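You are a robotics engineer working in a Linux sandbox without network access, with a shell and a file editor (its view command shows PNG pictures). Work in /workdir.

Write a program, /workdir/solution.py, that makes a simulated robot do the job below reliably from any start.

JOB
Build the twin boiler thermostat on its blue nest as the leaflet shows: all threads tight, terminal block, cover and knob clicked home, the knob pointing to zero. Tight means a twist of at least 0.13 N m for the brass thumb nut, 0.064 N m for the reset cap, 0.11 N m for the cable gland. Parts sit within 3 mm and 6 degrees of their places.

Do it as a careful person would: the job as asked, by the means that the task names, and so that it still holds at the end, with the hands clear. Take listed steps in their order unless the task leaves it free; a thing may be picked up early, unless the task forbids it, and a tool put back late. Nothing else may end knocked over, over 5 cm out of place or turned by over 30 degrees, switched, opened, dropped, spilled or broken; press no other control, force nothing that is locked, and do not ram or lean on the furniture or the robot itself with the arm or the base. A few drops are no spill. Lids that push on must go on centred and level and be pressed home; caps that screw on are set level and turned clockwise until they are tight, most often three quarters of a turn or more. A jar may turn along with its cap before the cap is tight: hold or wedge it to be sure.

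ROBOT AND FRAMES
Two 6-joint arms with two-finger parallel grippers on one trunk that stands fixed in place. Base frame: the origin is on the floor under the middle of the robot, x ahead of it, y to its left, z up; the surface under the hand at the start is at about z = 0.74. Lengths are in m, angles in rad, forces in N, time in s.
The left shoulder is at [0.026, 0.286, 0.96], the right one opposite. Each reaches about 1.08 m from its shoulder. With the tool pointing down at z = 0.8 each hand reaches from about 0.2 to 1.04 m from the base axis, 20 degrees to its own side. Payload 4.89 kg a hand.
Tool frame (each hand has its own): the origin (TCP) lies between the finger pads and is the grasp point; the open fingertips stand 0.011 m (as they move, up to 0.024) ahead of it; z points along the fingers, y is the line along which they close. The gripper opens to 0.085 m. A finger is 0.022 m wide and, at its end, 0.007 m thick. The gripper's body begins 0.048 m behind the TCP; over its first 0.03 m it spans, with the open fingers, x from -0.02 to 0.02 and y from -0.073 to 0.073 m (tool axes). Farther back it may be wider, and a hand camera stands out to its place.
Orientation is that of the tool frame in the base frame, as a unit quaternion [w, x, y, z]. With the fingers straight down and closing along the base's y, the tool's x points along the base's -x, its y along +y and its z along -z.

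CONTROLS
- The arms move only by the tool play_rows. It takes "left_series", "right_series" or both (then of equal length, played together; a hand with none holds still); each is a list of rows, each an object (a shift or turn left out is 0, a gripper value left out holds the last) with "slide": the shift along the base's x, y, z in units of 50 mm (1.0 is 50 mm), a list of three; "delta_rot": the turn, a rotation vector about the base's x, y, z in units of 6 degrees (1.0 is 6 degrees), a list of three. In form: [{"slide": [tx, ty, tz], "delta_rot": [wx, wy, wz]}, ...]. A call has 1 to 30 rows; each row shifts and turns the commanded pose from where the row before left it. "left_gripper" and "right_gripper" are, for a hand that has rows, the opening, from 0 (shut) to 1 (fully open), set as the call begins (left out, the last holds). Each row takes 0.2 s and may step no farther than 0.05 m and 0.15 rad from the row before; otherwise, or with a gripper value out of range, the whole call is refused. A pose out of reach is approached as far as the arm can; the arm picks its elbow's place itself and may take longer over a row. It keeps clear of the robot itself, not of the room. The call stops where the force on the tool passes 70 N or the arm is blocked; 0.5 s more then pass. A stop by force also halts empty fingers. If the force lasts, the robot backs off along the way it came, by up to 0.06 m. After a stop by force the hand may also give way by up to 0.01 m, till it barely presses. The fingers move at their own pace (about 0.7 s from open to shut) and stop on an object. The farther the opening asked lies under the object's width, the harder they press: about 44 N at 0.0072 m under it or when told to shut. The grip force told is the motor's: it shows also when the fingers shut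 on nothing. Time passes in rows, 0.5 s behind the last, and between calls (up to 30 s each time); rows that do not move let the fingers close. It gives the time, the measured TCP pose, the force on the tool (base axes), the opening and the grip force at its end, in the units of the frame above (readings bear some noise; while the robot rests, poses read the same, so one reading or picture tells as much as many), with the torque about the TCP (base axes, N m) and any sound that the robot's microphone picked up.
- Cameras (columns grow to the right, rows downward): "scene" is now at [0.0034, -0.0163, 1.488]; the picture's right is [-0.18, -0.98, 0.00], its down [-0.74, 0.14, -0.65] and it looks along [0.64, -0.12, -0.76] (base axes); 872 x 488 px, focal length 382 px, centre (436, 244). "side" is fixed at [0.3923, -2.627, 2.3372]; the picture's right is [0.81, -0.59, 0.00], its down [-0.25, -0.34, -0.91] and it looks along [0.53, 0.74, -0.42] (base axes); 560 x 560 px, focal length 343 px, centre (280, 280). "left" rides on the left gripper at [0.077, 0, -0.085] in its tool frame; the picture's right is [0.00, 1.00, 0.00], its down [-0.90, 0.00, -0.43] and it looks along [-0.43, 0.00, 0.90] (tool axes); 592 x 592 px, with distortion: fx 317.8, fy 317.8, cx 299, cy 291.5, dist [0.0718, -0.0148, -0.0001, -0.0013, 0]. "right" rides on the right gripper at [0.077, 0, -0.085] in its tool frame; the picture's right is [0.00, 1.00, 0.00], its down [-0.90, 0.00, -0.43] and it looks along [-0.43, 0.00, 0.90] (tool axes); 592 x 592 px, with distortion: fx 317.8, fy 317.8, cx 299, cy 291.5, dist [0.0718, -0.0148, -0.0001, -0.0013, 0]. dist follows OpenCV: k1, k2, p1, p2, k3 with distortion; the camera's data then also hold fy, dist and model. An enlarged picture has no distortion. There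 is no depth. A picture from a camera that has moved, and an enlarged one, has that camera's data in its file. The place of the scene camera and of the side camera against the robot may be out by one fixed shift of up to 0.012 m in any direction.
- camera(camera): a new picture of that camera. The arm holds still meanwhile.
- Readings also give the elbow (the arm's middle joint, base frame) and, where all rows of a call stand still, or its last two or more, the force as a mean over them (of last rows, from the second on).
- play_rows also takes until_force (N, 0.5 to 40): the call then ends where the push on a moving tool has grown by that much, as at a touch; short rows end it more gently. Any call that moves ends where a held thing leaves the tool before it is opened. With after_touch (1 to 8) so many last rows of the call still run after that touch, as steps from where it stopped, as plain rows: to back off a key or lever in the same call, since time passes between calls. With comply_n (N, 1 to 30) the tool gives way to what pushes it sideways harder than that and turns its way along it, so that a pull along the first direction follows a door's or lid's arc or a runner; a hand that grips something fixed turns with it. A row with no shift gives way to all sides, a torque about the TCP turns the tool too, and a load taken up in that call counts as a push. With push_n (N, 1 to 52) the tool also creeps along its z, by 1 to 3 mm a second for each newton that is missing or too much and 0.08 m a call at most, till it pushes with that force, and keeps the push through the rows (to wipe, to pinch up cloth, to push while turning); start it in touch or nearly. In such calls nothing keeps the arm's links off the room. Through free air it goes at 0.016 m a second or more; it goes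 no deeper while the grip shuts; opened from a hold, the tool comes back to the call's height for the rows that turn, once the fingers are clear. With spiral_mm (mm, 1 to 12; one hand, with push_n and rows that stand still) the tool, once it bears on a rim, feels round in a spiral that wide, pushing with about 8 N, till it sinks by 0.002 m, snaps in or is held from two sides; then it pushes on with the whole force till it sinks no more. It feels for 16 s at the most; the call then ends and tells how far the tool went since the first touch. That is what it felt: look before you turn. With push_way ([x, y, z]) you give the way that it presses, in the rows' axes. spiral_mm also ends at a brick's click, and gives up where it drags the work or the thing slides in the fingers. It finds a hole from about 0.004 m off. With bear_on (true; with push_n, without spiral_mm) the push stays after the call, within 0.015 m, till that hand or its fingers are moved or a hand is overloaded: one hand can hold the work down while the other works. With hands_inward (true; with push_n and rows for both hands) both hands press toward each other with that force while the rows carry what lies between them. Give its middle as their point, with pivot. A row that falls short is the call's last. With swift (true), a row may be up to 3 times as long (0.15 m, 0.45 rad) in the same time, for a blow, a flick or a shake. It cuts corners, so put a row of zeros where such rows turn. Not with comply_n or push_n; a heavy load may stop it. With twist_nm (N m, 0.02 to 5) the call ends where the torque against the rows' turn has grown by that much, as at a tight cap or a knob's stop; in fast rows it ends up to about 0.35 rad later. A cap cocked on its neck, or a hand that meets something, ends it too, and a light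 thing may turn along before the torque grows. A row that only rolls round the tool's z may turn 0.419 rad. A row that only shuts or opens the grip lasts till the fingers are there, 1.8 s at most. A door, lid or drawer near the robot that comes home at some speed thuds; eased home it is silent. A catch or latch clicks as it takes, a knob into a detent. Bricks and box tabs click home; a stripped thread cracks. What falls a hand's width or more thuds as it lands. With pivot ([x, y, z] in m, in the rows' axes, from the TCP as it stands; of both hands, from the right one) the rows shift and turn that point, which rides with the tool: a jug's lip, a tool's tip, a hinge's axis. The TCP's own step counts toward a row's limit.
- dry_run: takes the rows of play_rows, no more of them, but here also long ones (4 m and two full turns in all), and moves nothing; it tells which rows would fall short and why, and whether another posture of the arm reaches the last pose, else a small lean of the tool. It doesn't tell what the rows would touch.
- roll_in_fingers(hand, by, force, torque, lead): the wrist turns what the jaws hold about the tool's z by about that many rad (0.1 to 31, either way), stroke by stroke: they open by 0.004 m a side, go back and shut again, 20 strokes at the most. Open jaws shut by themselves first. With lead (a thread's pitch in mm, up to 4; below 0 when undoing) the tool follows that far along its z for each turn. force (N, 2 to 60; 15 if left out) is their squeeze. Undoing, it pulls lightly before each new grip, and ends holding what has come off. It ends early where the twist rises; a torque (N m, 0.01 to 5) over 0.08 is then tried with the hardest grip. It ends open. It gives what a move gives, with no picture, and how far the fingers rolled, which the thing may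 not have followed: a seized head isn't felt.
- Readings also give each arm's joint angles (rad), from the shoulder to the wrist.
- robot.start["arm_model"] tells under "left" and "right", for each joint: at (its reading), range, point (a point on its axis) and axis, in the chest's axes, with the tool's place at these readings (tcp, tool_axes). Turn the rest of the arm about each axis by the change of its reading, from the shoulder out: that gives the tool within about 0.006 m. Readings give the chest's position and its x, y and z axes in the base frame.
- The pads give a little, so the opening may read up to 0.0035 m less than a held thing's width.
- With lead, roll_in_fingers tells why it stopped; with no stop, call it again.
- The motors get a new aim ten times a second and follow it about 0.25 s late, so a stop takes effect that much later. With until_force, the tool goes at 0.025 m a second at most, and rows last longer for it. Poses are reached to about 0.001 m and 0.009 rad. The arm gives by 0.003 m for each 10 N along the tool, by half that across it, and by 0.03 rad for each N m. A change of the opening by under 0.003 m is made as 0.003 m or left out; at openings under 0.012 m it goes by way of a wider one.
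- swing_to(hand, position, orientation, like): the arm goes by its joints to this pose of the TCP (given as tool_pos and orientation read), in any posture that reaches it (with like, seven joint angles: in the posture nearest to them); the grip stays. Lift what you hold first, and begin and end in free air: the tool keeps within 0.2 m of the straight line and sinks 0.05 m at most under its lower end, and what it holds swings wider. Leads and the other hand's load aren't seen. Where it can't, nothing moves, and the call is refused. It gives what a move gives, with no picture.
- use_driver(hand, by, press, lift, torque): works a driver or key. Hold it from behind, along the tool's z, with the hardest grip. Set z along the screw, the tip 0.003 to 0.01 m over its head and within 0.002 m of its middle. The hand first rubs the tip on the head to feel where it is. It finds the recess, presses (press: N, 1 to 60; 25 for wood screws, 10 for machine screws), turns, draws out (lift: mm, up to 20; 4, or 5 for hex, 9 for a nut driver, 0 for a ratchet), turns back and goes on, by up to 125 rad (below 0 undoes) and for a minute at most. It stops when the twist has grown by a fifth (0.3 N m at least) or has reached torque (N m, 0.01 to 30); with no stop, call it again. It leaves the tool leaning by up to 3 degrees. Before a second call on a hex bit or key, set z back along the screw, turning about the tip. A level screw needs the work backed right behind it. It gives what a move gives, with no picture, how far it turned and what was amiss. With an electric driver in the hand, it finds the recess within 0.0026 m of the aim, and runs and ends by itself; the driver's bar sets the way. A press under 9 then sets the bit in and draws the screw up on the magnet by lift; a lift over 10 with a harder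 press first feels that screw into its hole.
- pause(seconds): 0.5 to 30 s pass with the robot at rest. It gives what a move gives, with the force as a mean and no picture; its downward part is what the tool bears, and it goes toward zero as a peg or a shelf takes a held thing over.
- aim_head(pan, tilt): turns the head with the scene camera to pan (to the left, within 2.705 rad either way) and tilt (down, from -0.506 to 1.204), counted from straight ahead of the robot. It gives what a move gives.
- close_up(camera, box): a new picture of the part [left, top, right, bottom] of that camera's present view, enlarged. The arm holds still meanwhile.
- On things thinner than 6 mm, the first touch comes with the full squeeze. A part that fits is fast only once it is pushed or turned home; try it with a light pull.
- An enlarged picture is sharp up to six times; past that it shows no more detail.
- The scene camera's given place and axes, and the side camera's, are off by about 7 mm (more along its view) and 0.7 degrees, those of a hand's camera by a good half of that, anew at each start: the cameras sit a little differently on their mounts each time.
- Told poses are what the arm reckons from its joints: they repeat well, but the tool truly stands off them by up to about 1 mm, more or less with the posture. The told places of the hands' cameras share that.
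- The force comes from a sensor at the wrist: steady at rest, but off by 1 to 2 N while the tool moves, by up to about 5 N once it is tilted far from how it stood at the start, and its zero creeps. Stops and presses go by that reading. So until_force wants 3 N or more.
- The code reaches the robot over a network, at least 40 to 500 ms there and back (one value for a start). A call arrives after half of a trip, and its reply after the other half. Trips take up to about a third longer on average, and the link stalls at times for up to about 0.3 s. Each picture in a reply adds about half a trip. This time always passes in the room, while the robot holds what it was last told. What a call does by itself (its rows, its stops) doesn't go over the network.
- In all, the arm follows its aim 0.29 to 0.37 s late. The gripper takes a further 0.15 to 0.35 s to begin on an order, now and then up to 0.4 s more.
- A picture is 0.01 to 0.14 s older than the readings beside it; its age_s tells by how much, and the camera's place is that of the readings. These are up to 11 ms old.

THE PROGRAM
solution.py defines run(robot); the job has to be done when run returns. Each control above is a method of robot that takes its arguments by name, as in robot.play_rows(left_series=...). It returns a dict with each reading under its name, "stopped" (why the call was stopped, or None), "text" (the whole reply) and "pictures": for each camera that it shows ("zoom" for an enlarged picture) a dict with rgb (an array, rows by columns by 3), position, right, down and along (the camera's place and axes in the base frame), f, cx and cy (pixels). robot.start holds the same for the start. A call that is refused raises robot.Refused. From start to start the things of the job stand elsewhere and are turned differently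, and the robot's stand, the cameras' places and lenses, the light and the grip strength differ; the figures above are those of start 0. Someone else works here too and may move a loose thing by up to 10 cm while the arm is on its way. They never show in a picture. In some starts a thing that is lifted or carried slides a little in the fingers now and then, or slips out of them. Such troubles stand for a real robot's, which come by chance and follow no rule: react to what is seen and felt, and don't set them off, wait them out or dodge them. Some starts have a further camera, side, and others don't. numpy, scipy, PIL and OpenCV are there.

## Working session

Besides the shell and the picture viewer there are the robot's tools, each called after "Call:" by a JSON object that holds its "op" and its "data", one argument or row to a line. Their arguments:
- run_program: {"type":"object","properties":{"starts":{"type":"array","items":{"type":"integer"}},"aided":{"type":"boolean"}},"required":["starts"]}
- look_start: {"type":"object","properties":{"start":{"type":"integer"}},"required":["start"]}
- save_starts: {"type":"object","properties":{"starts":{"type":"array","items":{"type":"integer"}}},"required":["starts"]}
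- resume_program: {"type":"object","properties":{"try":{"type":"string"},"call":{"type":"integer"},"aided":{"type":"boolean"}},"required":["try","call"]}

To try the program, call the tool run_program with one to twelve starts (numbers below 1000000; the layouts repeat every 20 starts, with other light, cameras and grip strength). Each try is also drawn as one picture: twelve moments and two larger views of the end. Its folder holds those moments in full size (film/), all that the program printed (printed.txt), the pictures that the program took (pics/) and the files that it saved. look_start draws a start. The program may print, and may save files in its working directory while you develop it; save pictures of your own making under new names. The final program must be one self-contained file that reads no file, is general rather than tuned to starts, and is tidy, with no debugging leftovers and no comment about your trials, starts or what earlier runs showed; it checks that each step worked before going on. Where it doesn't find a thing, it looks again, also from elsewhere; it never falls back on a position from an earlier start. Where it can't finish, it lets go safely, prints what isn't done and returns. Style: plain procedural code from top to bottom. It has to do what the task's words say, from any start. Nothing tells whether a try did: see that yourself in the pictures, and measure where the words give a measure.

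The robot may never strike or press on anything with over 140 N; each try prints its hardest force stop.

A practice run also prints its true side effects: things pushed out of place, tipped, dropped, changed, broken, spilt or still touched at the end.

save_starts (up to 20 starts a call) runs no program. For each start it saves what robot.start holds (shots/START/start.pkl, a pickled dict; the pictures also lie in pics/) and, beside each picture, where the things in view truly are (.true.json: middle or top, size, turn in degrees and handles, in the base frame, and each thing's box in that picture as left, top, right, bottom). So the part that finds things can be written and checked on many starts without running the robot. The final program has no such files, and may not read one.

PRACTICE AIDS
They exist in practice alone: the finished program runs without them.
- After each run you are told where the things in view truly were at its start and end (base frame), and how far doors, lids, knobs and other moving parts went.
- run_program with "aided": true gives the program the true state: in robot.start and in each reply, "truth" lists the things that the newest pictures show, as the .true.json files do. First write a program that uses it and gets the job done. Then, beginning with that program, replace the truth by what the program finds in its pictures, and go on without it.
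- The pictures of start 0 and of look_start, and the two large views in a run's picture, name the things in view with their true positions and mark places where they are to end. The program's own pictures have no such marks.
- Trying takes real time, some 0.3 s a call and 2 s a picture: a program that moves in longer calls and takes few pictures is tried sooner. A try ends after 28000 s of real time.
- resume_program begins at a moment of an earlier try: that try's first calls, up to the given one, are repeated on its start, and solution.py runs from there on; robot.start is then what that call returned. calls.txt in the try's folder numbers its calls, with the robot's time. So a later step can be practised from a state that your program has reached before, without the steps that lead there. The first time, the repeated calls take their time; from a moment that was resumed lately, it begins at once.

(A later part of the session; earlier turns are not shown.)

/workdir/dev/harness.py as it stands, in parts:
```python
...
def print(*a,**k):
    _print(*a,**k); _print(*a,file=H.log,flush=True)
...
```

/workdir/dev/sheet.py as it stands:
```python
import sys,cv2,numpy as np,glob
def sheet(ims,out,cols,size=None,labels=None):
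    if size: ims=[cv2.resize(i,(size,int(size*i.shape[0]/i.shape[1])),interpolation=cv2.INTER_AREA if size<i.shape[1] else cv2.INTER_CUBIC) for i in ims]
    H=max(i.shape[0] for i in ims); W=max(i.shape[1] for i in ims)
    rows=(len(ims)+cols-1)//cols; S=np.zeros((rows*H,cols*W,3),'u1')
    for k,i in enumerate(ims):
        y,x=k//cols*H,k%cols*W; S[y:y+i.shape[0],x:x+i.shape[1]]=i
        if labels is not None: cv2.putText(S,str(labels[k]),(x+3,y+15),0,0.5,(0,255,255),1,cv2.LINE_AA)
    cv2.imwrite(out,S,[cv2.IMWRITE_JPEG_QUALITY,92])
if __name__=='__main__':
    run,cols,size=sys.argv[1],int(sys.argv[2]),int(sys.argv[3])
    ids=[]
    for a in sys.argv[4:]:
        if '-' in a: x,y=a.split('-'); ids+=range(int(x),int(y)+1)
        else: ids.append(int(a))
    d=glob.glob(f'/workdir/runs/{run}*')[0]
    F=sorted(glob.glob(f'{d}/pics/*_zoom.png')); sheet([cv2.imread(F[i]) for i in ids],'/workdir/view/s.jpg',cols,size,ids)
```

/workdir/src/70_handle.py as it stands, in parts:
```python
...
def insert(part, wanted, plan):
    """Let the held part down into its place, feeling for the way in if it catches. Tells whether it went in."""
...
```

View /workdir/runs/016_start60/film.png

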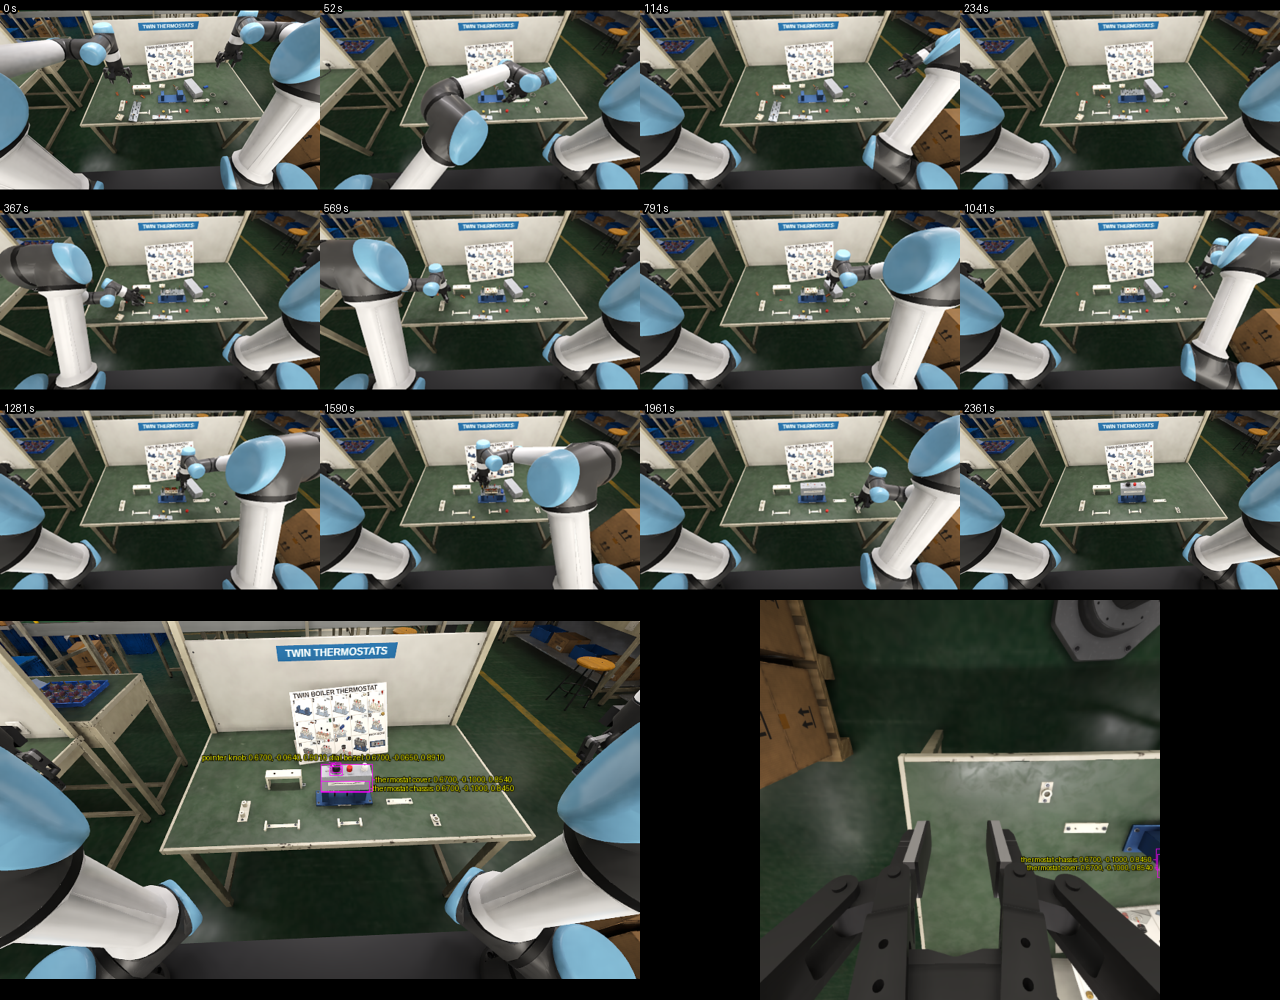

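```bash
cd /workdir; sed -n '/\[270 t576/,/\[5[0-9][0-9] t1[12]/p' runs/016_start60/printed.txt | grep -v -e '^left_' -e "travel failed" | cut -c1-170 | head -70; grep -n "70\b.*force\|force.*70 N\|stopped.*force" runs/016_start60/log.txt | grep -v until_force | cut -c1-300 | head
```

```text
    [270 t576 r912] PRACTICE DROP pin [-50.  -5. 166.] up[-0.   -0.01  1.  ]
    [272 t579 r915] PUT FAILED pin held
    [272 t579 r915] SET ASIDE pin gap0.0
    [275 t585 r919] LOOK FOR pin [-50.  -5. 166.] up[-0. -0.  1.] tumbled
      search pin 1s None
      search pin anyhow 3s e0.65 c0.94 [ -9. -86.   6.] up[1.  0.1 0. ]
    [281 t604 r938] -> [ -9. -86.   6.] up[ 1.   0.1 -0. ]
  [281 t604 r942] pin [ -9. -86.   6.] up[ 1.   0.1 -0. ] left w12 z10.5 15>1 way1.0 to [-280.  -40.    5.] up[0.96 0.   0.28] 4s
  [300 t646 r985] pin [-278.  -41.    5.] up[0.96 0.09 0.27] left w12 z12.9 45>30 way1.0 to pin cups 3s
      insert pin False h[13.69] off[ 3.35 -0.57] calls2
      in hand pin False scores [] pads[-0. -0. -0.] r[-0.  0. -0.] n639 gap0.0
    [321 t689 r1029] PUT FAILED pin held
    [321 t689 r1029] SET ASIDE pin gap0.0
    [324 t695 r1033] LOOK FOR pin [-385.  -25.   89.] up[-0.  0.  1.] tumbled
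      search pin 1s None
      search pin anyhow 2s e0.68 c0.94 [-239.   15.    6.] up[ 1.   -0.05 -0.02]
    [332 t712 r1051] -> [-239.   15.    6.] up[ 1.   -0.05 -0.  ]
  [332 t712 r1051] NO PLAN pin [-239.   15.    6.] up[ 1.   -0.05 -0.  ] 0s
  [332 t712 r1055] blade [-234.   36.    4.] up[ 0. -0.  1.] right w44 z11.5 60>60 way0.5 to [460.  90.   4.] up[0. 0. 1.] 4s
    [343 t750 r1085] PRACTICE DROP blade [139.  20.  91.] up[-0.12  0.49  0.87]
    [345 t754 r1088] PUT FAILED blade held
    [345 t754 r1088] SET ASIDE blade gap0.0
    [348 t760 r1092] LOOK FOR blade [139.  20.  90.] up[-0.12  0.49  0.87] tumbled
      search blade 1s e0.64 c0.83 [135.  32.   5.] up[0.02 0.01 1.  ]
      search blade anyhow 3s e0.64 c0.82 [135.  32.   5.] up[0.02 0.01 1.  ]
    [354 t776 r1110] -> [135.  32.   4.] up[0. 0. 1.]
  [354 t776 r1113] blade [135.  32.   4.] up[0. 0. 1.] right w17 z4.9 7>7 way1.0 to [460.  90.   4.] up[0. 0. 1.] 3s
  [374 t826 r1166] pin [-239.   15.    6.] up[ 1.   -0.05 -0.  ] right w21 z10.4 0>0 way1.0 to [270. 200.   6.] up[1. 0. 0.] 4s
    [376 t838 r1175] TAKE FAILED pin replan
  [376 t838 r1179] pin [-241.   -6.    6.] up[ 1.   -0.05 -0.  ] right w21 z10.4 0>0 way1.0 to [270. 200.   6.] up[1. 0. 0.] 4s
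  [395 t877 r1221] pin [271. 199.   6.] up[ 1.   -0.05 -0.02] right w12 z13.6 61>30 way1.0 to pin cups 3s
      insert pin True h[-0.97, -0.77] off[-1.   -0.57] calls2
  [417 t928 r1276] pin [-386.  -73.   22.] up[-0.02  0.    1.  ] left w12 z16.3 1>0 way1.0 to SEAT 1s
      insert pin True h[-1.01, -1.41] off[-1.93 -2.17] calls2
  [440 t991 r1380] blade [460.  90.   4.] up[-0. -0.  1.] right w17 z2.7 0>0 way1.0 to SEAT 1s
    [448 t1011 r1396] TAKE FAILED blade lost
    [448 t1011 r1396] LOOK FOR blade [460.  90.   4.] up[ 0. -0.  1.] tumbled
      search blade 1s e0.65 c0.68 [551. 108.   4.] up[-0.01 -0.02  1.  ]
      search blade anyhow 3s e0.65 c0.68 [551. 108.   4.] up[-0.01 -0.02  1.  ]
    [456 t1030 r1417] -> [551. 108.   4.] up[-0. -0.  1.]
  [456 t1030 r1417] blade [551. 108.   4.] up[-0. -0.  1.] right w17 z2.7 0>0 way1.0 to SEAT 0s
      insert blade True h[0.21] off[0.53 0.28] calls1
  [477 t1075 r1470] blade [-447.   79.    4.] up[0. 0. 1.] left w17 z2.7 0>0 way1.0 to SEAT 0s
    [488 t1101 r1493] PRACTICE DROP blade [-34.   8. 163.] up[0.01 0.   1.  ]
    [490 t1106 r1496] PUT FAILED blade held
    [490 t1106 r1496] SET ASIDE blade gap0.0
    [493 t1112 r1501] LOOK FOR blade [-34.   8. 163.] up[0. 0. 1.] tumbled
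      search blade 1s e0.57 c0.85 [-37. 116.   5.] up[-0. -0.  1.]
      search blade anyhow 3s e0.57 c0.84 [-37. 116.   5.] up[0. 0. 1.]
    [499 t1130 r1519] -> [-37. 116.   4.] up[-0. -0.  1.]
  [499 t1130 r1520] blade [-37. 116.   4.] up[-0. -0.  1.] right w17 z2.7 0>0 way1.0 to SEAT 0s
      in hand blade True scores [] pads[ 0.   -0.09  2.1 ] r[ 0.01 -0.02 -0.01] n927 gap16.8
      insert blade True h[-0.21] off[-0.    0.21] calls1
  [521 t1178 r1570] spring [226. -92.   7.] up[-0. -0.  1.] right w10 z8.8 0>0 way1.0 to SEAT 1s
1945:    #986 2234.3 play_rows {'right_series': 1, 'right_gripper': 0.0} -> [-33.28  -0.33 182.85] F[-4.3  2.7  4.7] Tz0.060 gap12.1 g56 e[-0.97  2.97  6.  ][ 0.38 -0.12  3.06]! {'stopped': 'stopped in row 1 (right hand): the force on the tool passed its limit at 70 N (the reading', 'stops so far': 
```

```bash
cd /workdir; sed -n '/CHECKPOINT call 55[0-9] /,/CHECKPOINT call 59/p' runs/016_start56/log.txt | grep -v "pic e" | cut -c1-190 | head -50
```

```text
CHECKPOINT call 558 t 974.80
  [558 t975 r1696] cover [295.  15.  29.] up[0. 1. 0.] right w71 z35.6 45>45 way1.0 to [370.  60.  88.] up[1. 0. 0.] 5s
    #559 984.0 play_rows {'right_series': 14, 'right_gripper': 0.908} -> [305.94 -36.46 104.26] F[0.6 1.  0.4] Tz-0.160 gap77.2 g0 e[-0.39  0.13  0.45][-0.13 -0.04  0.54] 
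      fit cover v1 d[-1.09 -1.7  -0.1 ] r[ 0.03 -0.2  -0.46] s0.39
      fit cover v1 d[-1.09 -1.7  -0.1 ] r[ 0.03 -0.2  -0.46] s0.39
      fit cover v1 d[-0.57 -1.09  0.  ] r[-0.    0.01 -0.48] s0.05
      fit cover v1 d[-0.57 -1.09  0.  ] r[-0.    0.01 -0.48] s0.05
      fit cover v1 d[ 0.56  1.02 -0.05] r[ 0.02 -0.12  0.07] s0.29
    [560 t984 r1702] TAKE FAILED cover lost
    [560 t984 r1702] LOOK FOR cover [295.  15.  29.] up[0. 1. 0.] 
    #561 988.6 play_rows {'right_series': 15, 'right_gripper': 1.0} -> [133.57  60.94 158.48] F[-4.1 -1.  -1.1] Tz0.330 gap85.2 g0 e[-0.74  0.48 -0.2 ][-0.1   0.31 -0.06] 
    #563 994.8 play_rows {'right_series': 25, 'right_gripper': 1.0} -> [476.08 -36.31 129.8 ] F[4.  0.6 0.8] Tz0.370 gap85.2 g0 e[-0.29  0.58  0.71][-0.01 -0.7   0.03] 
    #565 998.1 play_rows {'right_series': 11, 'right_gripper': 1.0} -> [ 319.25 -128.77  181.68] F[1.  0.  0.4] Tz-0.060 gap85.2 g0 e[0.14 1.05 1.31][-0.37 -0.02  0.19] 
      search cover 1s e0.55 c0.93 [295.  15.  29.] up[0. 1. 0.]
      search cover anyhow 4s e0.55 c0.93 [295.  15.  29.] up[0. 1. 0.]
    [566 t998 r1719] -> [295.  15.  29.] up[0. 1. 0.]
CHECKPOINT call 566 t 998.10
  [566 t998 r1724] cover [295.  15.  29.] up[0. 1. 0.] right w71 z35.6 45>45 way1.0 to [370.  60.  88.] up[1. 0. 0.] 5s
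    #567 1014.5 play_rows {'right_series': 24, 'right_gripper': 0.908} -> [306.49 -36.76 102.87] F[1.1 0.7 0.7] Tz-0.110 gap77.2 g0 e[-0.23  0.12 -0.13][-0.02  0.    0.73] 
      fit cover v1 d[-0.45 -1.55 -0.01] r[ 0.   -0.02 -0.73] s0.27
      fit cover v1 d[-0.45 -1.55 -0.01] r[ 0.   -0.02 -0.73] s0.27
      fit cover v1 d[-1.77 -0.16 -0.03] r[ 0.01 -0.07  0.15] s0.12
      fit cover v1 d[-1.77 -0.16 -0.03] r[ 0.01 -0.07  0.15] s0.12
      fit cover v1 d[-0.43 -1.26  0.01] r[ 0.03 -0.05  0.16] s0.33
    [568 t1014 r1734] TAKE FAILED cover lost
    [568 t1014 r1734] LOOK FOR cover [295.  15.  29.] up[0. 1. 0.] 
    #569 1019.9 play_rows {'right_series': 17, 'right_gripper': 1.0} -> [143.7  -42.8  166.06] F[-2.6 -0.3 -0.4] Tz0.190 gap85.2 g0 e[-0.39  0.12  0.32][-0.24  0.29 -0.01] 
    #571 1025.8 play_rows {'right_series': 25, 'right_gripper': 1.0} -> [420.81  64.06 190.95] F[1.3 0.3 1. ] Tz0.060 gap85.2 g0 e[-0.07 -0.03  0.29][ 0.32 -0.39  0.16] 
    #573 1029.6 play_rows {'right_series': 13, 'right_gripper': 1.0} -> [ 362.23 -161.43  129.87] F[1.  1.  1.5] Tz-0.140 gap85.2 g0 e[-0.81  0.09  1.3 ][-0.37 -0.05 -0.37] 
      fit gland v2 d[-0.08  0.05 -1.05] r[-0.81  1.45 -0.1 ] s0.71
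      fit knob v2 d[-0.51  0.09 -0.08] r[ 0.   -0.01  1.11] s0.57
      search cover 2s e0.60 c0.94 [295.  15.  29.] up[0.01 1.   0.  ]
      search cover anyhow 4s e0.60 c0.94 [295.  15.  29.] up[0.01 1.   0.  ]
    [574 t1030 r1752] -> [295.  15.  29.] up[-0.  1. -0.]
CHECKPOINT call 574 t 1029.60
  [574 t1030 r1760] cover [295.  15.  29.] up[-0.  1. -0.] right w71 z35.6 45>45 way1.0 to [370.  60.  88.] up[1. 0. 0.] 8s
    #575 1047.2 play_rows {'right_series': 23, 'right_gripper': 0.908} -> [305.88 -34.79 102.59] F[0.2 0.4 0.3] Tz-0.110 gap77.2 g0 e[ 0.89 -0.05 -0.4 ][0.02 0.   0.7 ] 
      fit cover v1 d[-1.41 -1.64 -0.04] r[ 0.01 -0.09 -0.28] s0.40
      fit cover v1 d[-1.41 -1.64 -0.04] r[ 0.01 -0.09 -0.28] s0.40
      fit cover v1 d[-0.39  0.2   0.  ] r[-0.01  0.02  0.68] s0.07
      fit cover v1 d[-0.39  0.2   0.  ] r[-0.01  0.02  0.68] s0.07
      fit cover v1 d[ 0.7  -1.22  0.02] r[ 0.01 -0.05 -0.02] s0.25
    #577 1048.8 play_rows {'right_series': 1} -> [305.67 -31.05  96.95] F[0.2 1.  1.1] Tz-0.140 gap77.2 g0 e[ 0.82  0.56 -0.63][-0.15  0.17  0.69] 
    #578 1050.9 play_rows {'right_series': 7, 'until_force': 6.0} -> [302.48  -6.35  72.74] F[0.7 1.2 1. ] Tz-0.170 gap77.2 g0 e[ 0.99  0.58 -0.31][0.08 0.21 0.61] 
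      fit cover v1 d[ 0.24  0.68 -0.08] r[ 0.04 -0.17  0.32] s0.38
      fit cover v2 d[ 0.09 -0.25 -0.11] r[ 0.04 -0.19 -0.23] s0.41
    #580 1052.9 play_rows {'right_series': 4, 'until_force': 6.0} -> [299.9    4.32  61.94] F[0.5 0.7 0.6] Tz-0.130 gap77.2 g0 e[ 1.08  1.17 -0.1 ][0.25 0.36 0.54] 
    #581 1055.1 play_rows {'right_series': 1, 'right_gripper': 0.0} -> [300.     4.22  62.14] F[0.5 0.2 0.5] Tz-0.080 gap70.8 g36 e[0.98 1.07 0.1 ][0.2 0.1 0.4] 
      fit cover in hand v1 d[0.29 0.37 0.3 ] r[-0.18  0.35 -0.45] s0.30 at [16.61  2.76 31.09]
    #583 1057.6 play_rows {'right_series': 7} -> [299.89   4.23 131.93] F[ 1.1  0.8 -0.8] Tz-0.140 gap70.8 g37 e[ 1.08  1.27 -0.2 ][0.2 0.1 0.4] 
```

```bash
cd /workdir; cat dev/ov.py; sed -n '/CHECKPOINT call 977 /,/CHECKPOINT call 996/p' runs/016_start60/log.txt | grep -v "pic e" | cut -c1-230 | head -40; ls runs/016_start60/ov | awk -F_ '$1>=975 && $1<=1000' | tr '\n' ' '; python3 dev/ov.py 016_start60 976 1000
```

```text
import sys,glob,cv2,os
sys.path.insert(0,'/workdir/dev')
from sheet import sheet
d=glob.glob(f'/workdir/runs/{sys.argv[1]}*')[0] if not os.path.isdir('/workdir/runs/'+sys.argv[1]) else '/workdir/runs/'+sys.argv[1]
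a,b=int(sys.argv[2]),int(sys.argv[3]); pat=sys.argv[4] if len(sys.argv)>4 else ''
F=[f for f in sorted(glob.glob(d+'/ov/*.jpg')) if a<=int(os.path.basename(f)[:4])<=b and pat in os.path.basename(f)]
F=list({os.path.basename(f)[:4]:f for f in F}.values())
n=len(F); sheet([cv2.imread(f) for f in F],'/workdir/view/s.jpg',4 if n<=12 else 5 if n<=20 else 6 if n<=30 else 8,420 if n<=12 else 360 if n<=20 else 300 if n<=30 else 240)
CHECKPOINT call 977 t 2210.30
  [977 t2210 r3028] bezel [-36.  -0. 157.] up[0.   0.04 1.  ] right w44 z1.7 2>0 way1.0 to SEAT 1s
    #978 2220.6 play_rows {'right_series': 24, 'right_gripper': 0.588} -> [-32.62  -0.78 237.15] F[-1.1  1.3 -0.5] Tz0.000 gap50.3 g0 e[ 0.26  0.59 -0.03][ 0.33 -0.61  2.91] 
      fit bezel v1 d[ 0.08  1.33 -0.  ] r[-0.88 -1.46 -0.06] s0.24
      fit bezel v1 d[ 0.82  0.12 -0.02] r[-2.14  1.2   0.04] s0.67
    [979 t2221 r3035] TAKE FAILED bezel replan
CHECKPOINT call 979 t 2220.60
  [979 t2221 r3036] bezel [-31.   1. 157.] up[-0.02  0.    1.  ] right w44 z1.7 1>0 way1.0 to SEAT 1s
    #980 2224.6 play_rows {'right_series': 2, 'right_gripper': 0.588} -> [-30.35   2.39 237.26] F[-1.3  1.  -0.5] Tz0.010 gap50.3 g0 e[0.68 0.43 0.02][ 0.12 -0.19  2.83] 
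      fit bezel v1 d[-0.04  0.35 -0.02] r[-1.14  1.56  0.03] s0.68
    #982 2226.7 play_rows {'right_series': 1} -> [-31.44   2.37 226.79] F[-1.8  0.3 -0.2] Tz0.030 gap50.3 g0 e[ 0.75  0.59 -0.36][ 0.25 -0.11  2.99] 
    #983 2229.2 play_rows {'right_series': 7, 'until_force': 6.0} -> [-31.74   1.87 192.79] F[-2.3  0.9 -1.1] Tz0.020 gap49.9 g0 e[0.96 0.92 0.25][ 0.22 -0.11  3.14] 
      fit bezel v1 d[-0.07 -0.17 -0.01] r[ 0.2   0.59 -0.02] s0.66
      fit bezel v2 d[-0.05  0.13 -0.03] r[ 0.34  0.42 -0.02] s0.66
    #985 2232.2 play_rows {'right_series': 5, 'until_force': 6.0} -> [-31.58   1.17 176.95] F[-1.9  0.7 -0.2] Tz0.050 gap50.3 g0 e[0.53 1.27 0.1 ][ 0.29 -0.52  2.96] 
    #986 2234.3 play_rows {'right_series': 1, 'right_gripper': 0.0} -> [-33.28  -0.33 182.85] F[-4.3  2.7  4.7] Tz0.060 gap12.1 g56 e[-0.97  2.97  6.  ][ 0.38 -0.12  3.06]! {'stopped': 'stopped in row 1 (right hand): the force on 
    #987 2236.5 play_rows {'right_series': 1, 'right_gripper': 0.588} -> [-33.28  -0.73 182.75] F[-1.9  0.5 -0.1] Tz0.010 gap50.7 g0 e[-0.4  0.  -0.1][ 0.04 -0.1  -0.11] {'stops so far': '1, the hardest at 70 N'}
    #988 2238.9 play_rows {'right_series': 6} -> [-32.18   0.87 235.35] F[-1.9  0.6  0.1] Tz0.000 gap50.7 g0 e[ 0.21 -0.91 -1.99][ 0.04 -0.1  -0.11] {'stops so far': '1, the hardest at 70 N'}
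    [988 t2239 r3058] TAKE FAILED bezel lost
    [988 t2239 r3058] LOOK FOR bezel [-31.   0. 157.] up[-0.06 -0.01  1.  ] tumbled
    #989 2243.7 play_rows {'right_series': 16, 'right_gripper': 1.0} -> [-104.52 -143.06  165.88] F[ 0.5  0.9 -3. ] Tz-0.040 gap85.0 g0 e[ 0.93 -0.95 -1.79][ 0.07 -0.05 -0.  ] {'stops so far': '1, the hardest at 70 N'}
    #991 2247.6 play_rows {'right_series': 10, 'right_gripper': 1.0} -> [-167.75  -65.67  147.68] F[ 1.5  0.  -2.1] Tz-0.100 gap85.0 g0 e[ 0.51 -1.22 -1.3 ][-0.   -0.01 -0.06] {'stops so far': '1, the hardest at 70 N'}
    #993 2254.3 play_rows {'right_series': 23, 'right_gripper': 1.0} -> [ 30.58 120.43 190.6 ] F[-3.1 -1.1  1.5] Tz-0.160 gap85.0 g0 e[ 0.56 -1.66 -1.57][-0.1  -0.19 -0.29] {'stops so far': '1, the hardest at 70 N'}
    #995 2259.1 play_rows {'right_series': 14, 'right_gripper': 1.0} -> [136.28 -85.44 128.5 ] F[-2.5 -0.5  0.3] Tz-0.150 gap85.0 g0 e[ 0.35 -1.07 -1.79][ 0.02 -0.22  0.05] {'stops so far': '1, the hardest at 70 N'}
      search bezel 1s None
      search bezel anyhow 2s e0.80 c0.50 [-25.   6. 153.] up[-0.05  0.07  1.  ]
    [996 t2259 r3076] -> [-25.   6. 153.] up[-0.05  0.07  1.  ]
CHECKPOINT call 996 t 2259.10
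0977_0676_search.jpg 0979_0677_bezel.jpg 0979_0678_bezel.jpg 0981_0679_bezel.jpg 0984_0680_bezel.jpg 0984_0681_bezel.jpg 0996_0682_search.jpg 0998_0683_bezel.jpg 
```

View /workdir/view/s.jpg

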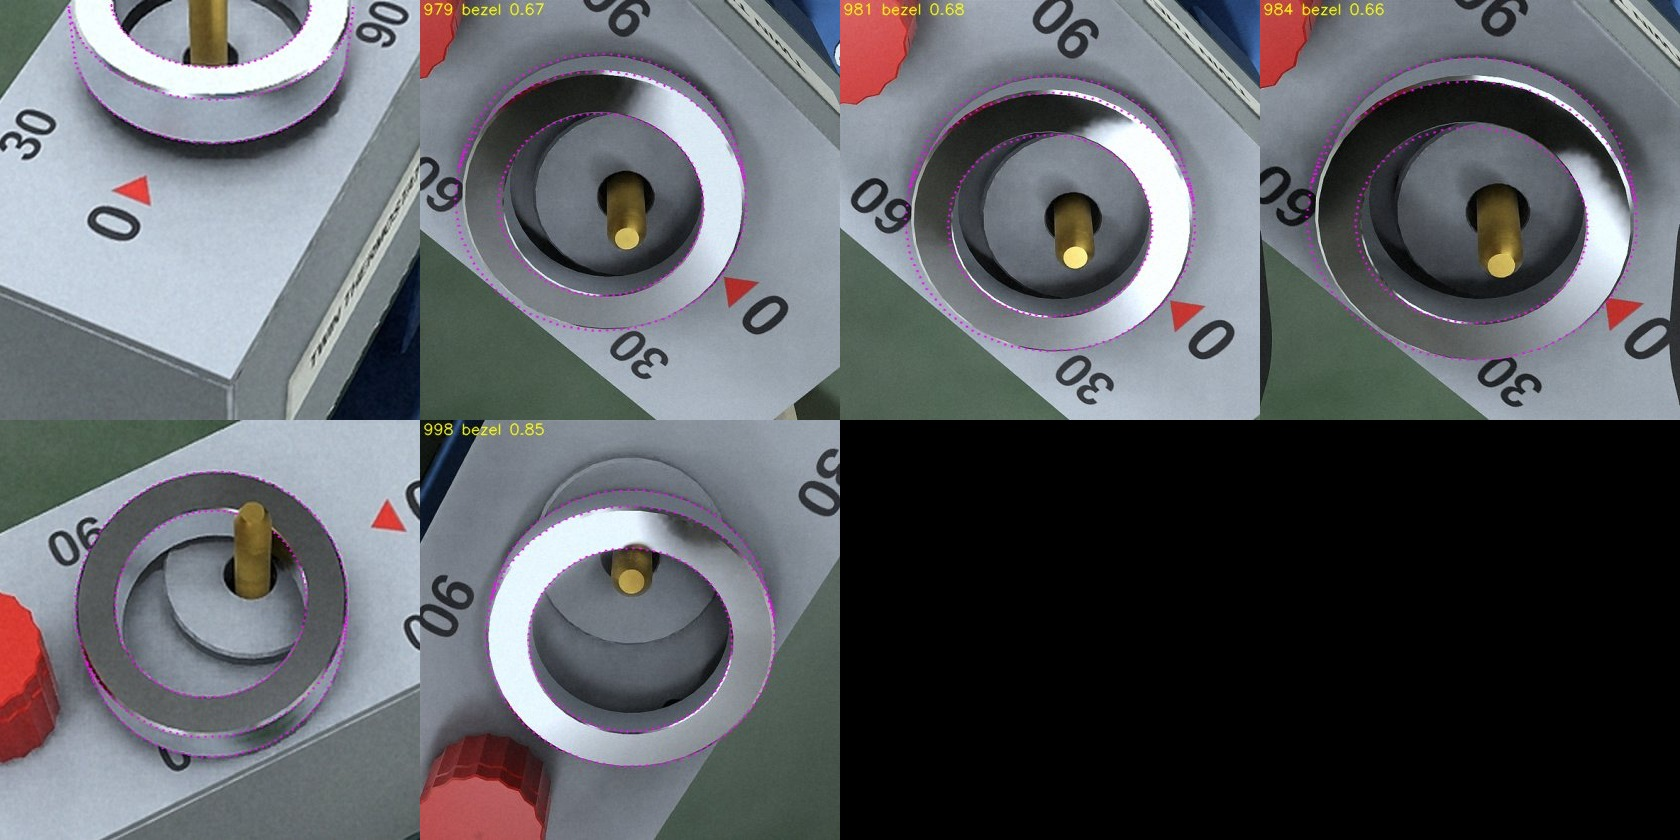

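```bash
cd /workdir; python3 - <<'EOF'
import sys,glob,cv2
sys.path.insert(0,'/workdir/dev')
from sheet import sheet
F=[sorted(glob.glob(f'runs/016_start56/ov/{n:04d}_*'))[0] for n in (560,568,576,579)]+sorted(f for f in glob.glob('runs/016_start57/ov/05[78]*'))[-9:]
print(F)
sheet([cv2.imread(f) for f in F[:12]],'view/s.jpg',4,400)
EOF
sed -n '/CHECKPOINT call 574 /,/CHECKPOINT call 598/p' runs/016_start57/log.txt | grep -v "pic e" | cut -c1-200 | head -40
```

```text
['runs/016_start56/ov/0560_0426_cover.jpg', 'runs/016_start56/ov/0568_0433_cover.jpg', 'runs/016_start56/ov/0576_0440_cover.jpg', 'runs/016_start56/ov/0579_0445_cover.jpg', 'runs/016_start57/ov/0585_0446_group.jpg', 'runs/016_start57/ov/0585_0447_group.jpg', 'runs/016_start57/ov/0585_0448_group.jpg', 'runs/016_start57/ov/0585_0449_trace.jpg', 'runs/016_start57/ov/0588_0450_group.jpg', 'runs/016_start57/ov/0588_0451_group.jpg', 'runs/016_start57/ov/0588_0452_group.jpg', 'runs/016_start57/ov/0588_0453_group.jpg', 'runs/016_start57/ov/0588_0454_trace.jpg']
CHECKPOINT call 574 t 1128.10
  [574 t1128 r1809] cover [410. -10.  88.] up[1. 0. 0.] right w58 z63.1 45>45 way1.0 to [410. -10.  38.] up[0. 0. 1.] 5s
    #575 1138.7 play_rows {'right_series': 18, 'right_gripper': 0.753} -> [489.9  -10.11 141.55] F[ 0.6 -0.7  0.8] Tz0.030 gap64.0 g0 e[-0.16  0.44 -0.41][ 0.51  0.45 -0.35] 
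      fit cover v1 d[-0.31  0.68 -0.1 ] r[-0.02 -0.03 -0.19] s0.49
      fit cover v1 d[-0.32  0.71 -0.1 ] r[ 0.   -0.03 -0.2 ] s0.43
      fit cover v1 d[-0.34  3.37 -0.04] r[-0.01 -0.03 -0.29] s0.19
      fit cover v1 d[-0.37  1.64 -0.04] r[ 0.    0.01 -0.25] s0.11
      fit cover v1 d[-0.31 -1.32 -0.1 ] r[-0.02 -0.03  1.52] s0.49
    #577 1140.7 play_rows {'right_series': 1} -> [482.54 -10.19 134.87] F[ 0.5 -1.1  1. ] Tz0.010 gap64.0 g0 e[-0.15  0.45 -0.13][ 0.34  0.34 -0.23] 
    #578 1143.2 play_rows {'right_series': 8, 'until_force': 6.0} -> [457.74 -10.18 110.47] F[ 0.5 -1.3  0.5] Tz0.040 gap64.0 g0 e[0.06 0.52 0.51][ 0.24  0.16 -0.14] 
      fit cover v1 d[-0.01  0.01 -0.15] r[0.02 0.   0.08] s0.43
      fit cover v2 d[ 0.02  0.03 -0.2 ] r[-0.   -0.03 -0.07] s0.47
    #580 1145.5 play_rows {'right_series': 4, 'until_force': 6.0} -> [447.61 -10.57  98.75] F[ 0.5 -1.1  1. ] Tz0.020 gap64.0 g0 e[-0.05  0.07  0.16][ 0.63  0.34 -0.09] 
    #581 1147.8 play_rows {'right_series': 1, 'right_gripper': 0.0} -> [447.51 -10.57  98.85] F[ 0.2 -0.7  0.6] Tz0.020 gap58.0 g52 e[-0.05  0.17  0.26][ 0.59  0.44 -0.14] 
      fit cover in hand v1 d[-0.13 -0.28 -0.04] r[ 0.01 -0.13  0.02] s0.48 at [19.16 -0.12 35.22]
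    #583 1150.8 play_rows {'right_series': 7} -> [447.67 -10.49 169.11] F[ 0.5 -0.9 -0.4] Tz0.000 gap58.0 g51 e[0.05 0.37 0.76][ 0.56  0.41 -0.06] 
    #584 1155.3 play_rows {'right_series': 17} -> [409.3  -21.11 151.63] F[0.2 0.  1.7] Tz0.020 gap58.0 g50 e[-0.    0.83  0.13][ 0.08  0.55 -0.11] 
      group v1 d[-0.1  -0.01 -0.02] r[-0.05 -0.05  0.05] s0.03
      group v1 d[0.13 0.01 0.22] r[ 0.05  0.12 -0.  ] s0.08
      group v1 d[-0.01  0.03 -0.21] r[ 0.09 -0.06  0.01] s0.07
      group v1 d[-0.22  0.02 -0.02] r[-0.05 -0.03  0.14] s0.08
      in hand cover False scores [] pads[0. 0. 0.] r[-0. -0.  0.] n1078 gap58.0
    [585 t1155 r1833] PUT FAILED cover held
    [585 t1155 r1833] SET ASIDE cover gap58.0
    #586 1157.1 play_rows {'right_series': 1, 'right_gripper': 0.0} -> [409.89 -21.2  151.91] F[0.5 0.  1.7] Tz0.020 gap58.0 g51 e[-0.    0.63  0.13][ 0.13  0.65 -0.21] 
    #587 1162.3 play_rows {'right_series': 2} -> [409.89 -21.2  151.91] F[ 0.3 -0.1  1.9] Tz0.030 gap58.0 g51 e[-0.17  0.57 -0.  ][ 0.18  0.7  -0.06] 
      group v1 d[-0.09 -0.02 -0.08] r[-0.04 -0.08  0.  ] s0.03
      group v1 d[ 0.08 -0.01  0.25] r[ 0.01  0.1  -0.05] s0.08
      group v1 d[ 0.02  0.02 -0.26] r[ 0.02 -0.09  0.06] s0.07
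      group v1 d[-0.3   0.04  0.12] r[ 0.05 -0.07  0.08] s0.08
      in hand cover False scores [] pads[0. 0. 0.] r[-0. -0.  0.] n1078 gap58.0
    [588 t1162 r1844] PUT FAILED cover held
    #589 1165.5 play_rows {'right_series': 7} -> [219.28 110.05 155.46] F[ 0.1 -0.4  1.6] Tz0.030 gap58.0 g51 e[-0.12  1.22  0.46][ 0.26  0.55 -0.28] 
    #590 1170.4 play_rows {'right_series': 30, 'until_force': 5} -> [219.88 110.14  67.96] F[-0.6  0.1  3.7] Tz0.000 gap58.0 g50 e[ 0.03  1.3  58.71][ 0.04 -0.42  0.01]! {'stopped': 'stopped in row 20
    #591 1172.3 play_rows {'right_series': 1, 'right_gripper': 0.753} -> [219.98 110.35  68.26] F[0.4 0.1 2.4] Tz0.000 gap64.0 g0 e[ 0.2 -0.1  0.3][ 0.15  0.98 -0.06] 
    #592 1174.5 play_rows {'right_series': 7} -> [220.16  60.95 117.66] F[0.6 0.  2.2] Tz0.010 gap64.0 g0 e[-0.16 -0.22 -0.25][ 0.15  0.98 -0.06] 
    [592 t1174 r1857] LOOK FOR cover [220. 122.  30.] up[-0.02  0.    1.  ] tumbled
    #593 1180.0 play_rows {'right_series': 21, 'right_gripper': 1.0} -> [134.3  -15.14 165.84] F[0.3 0.  2.2] Tz0.000 gap85.2 g0 e[ 0.14 -0.24  0.04][-0.39 -0.67 -0.2 ] 
    #595 1187.2 play_rows {'right_series': 29, 'right_gripper': 1.0} -> [358.6  120.91 181.2 ] F[ 1.1 -0.5 -0.2] Tz0.020 gap85.2 g0 e[-0.33  0.27  0.28][ 0.53  0.57 -0.38] 
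    #597 1190.6 play_rows {'right_series': 10, 'right_gripper': 1.0} -> [380.4   22.42 129.38] F[ 0.4 -0.5  2.4] Tz0.050 gap85.2 g0 e[ 0.31 -0.09  0.67][ 0.8  -0.24 -0.44] 
```

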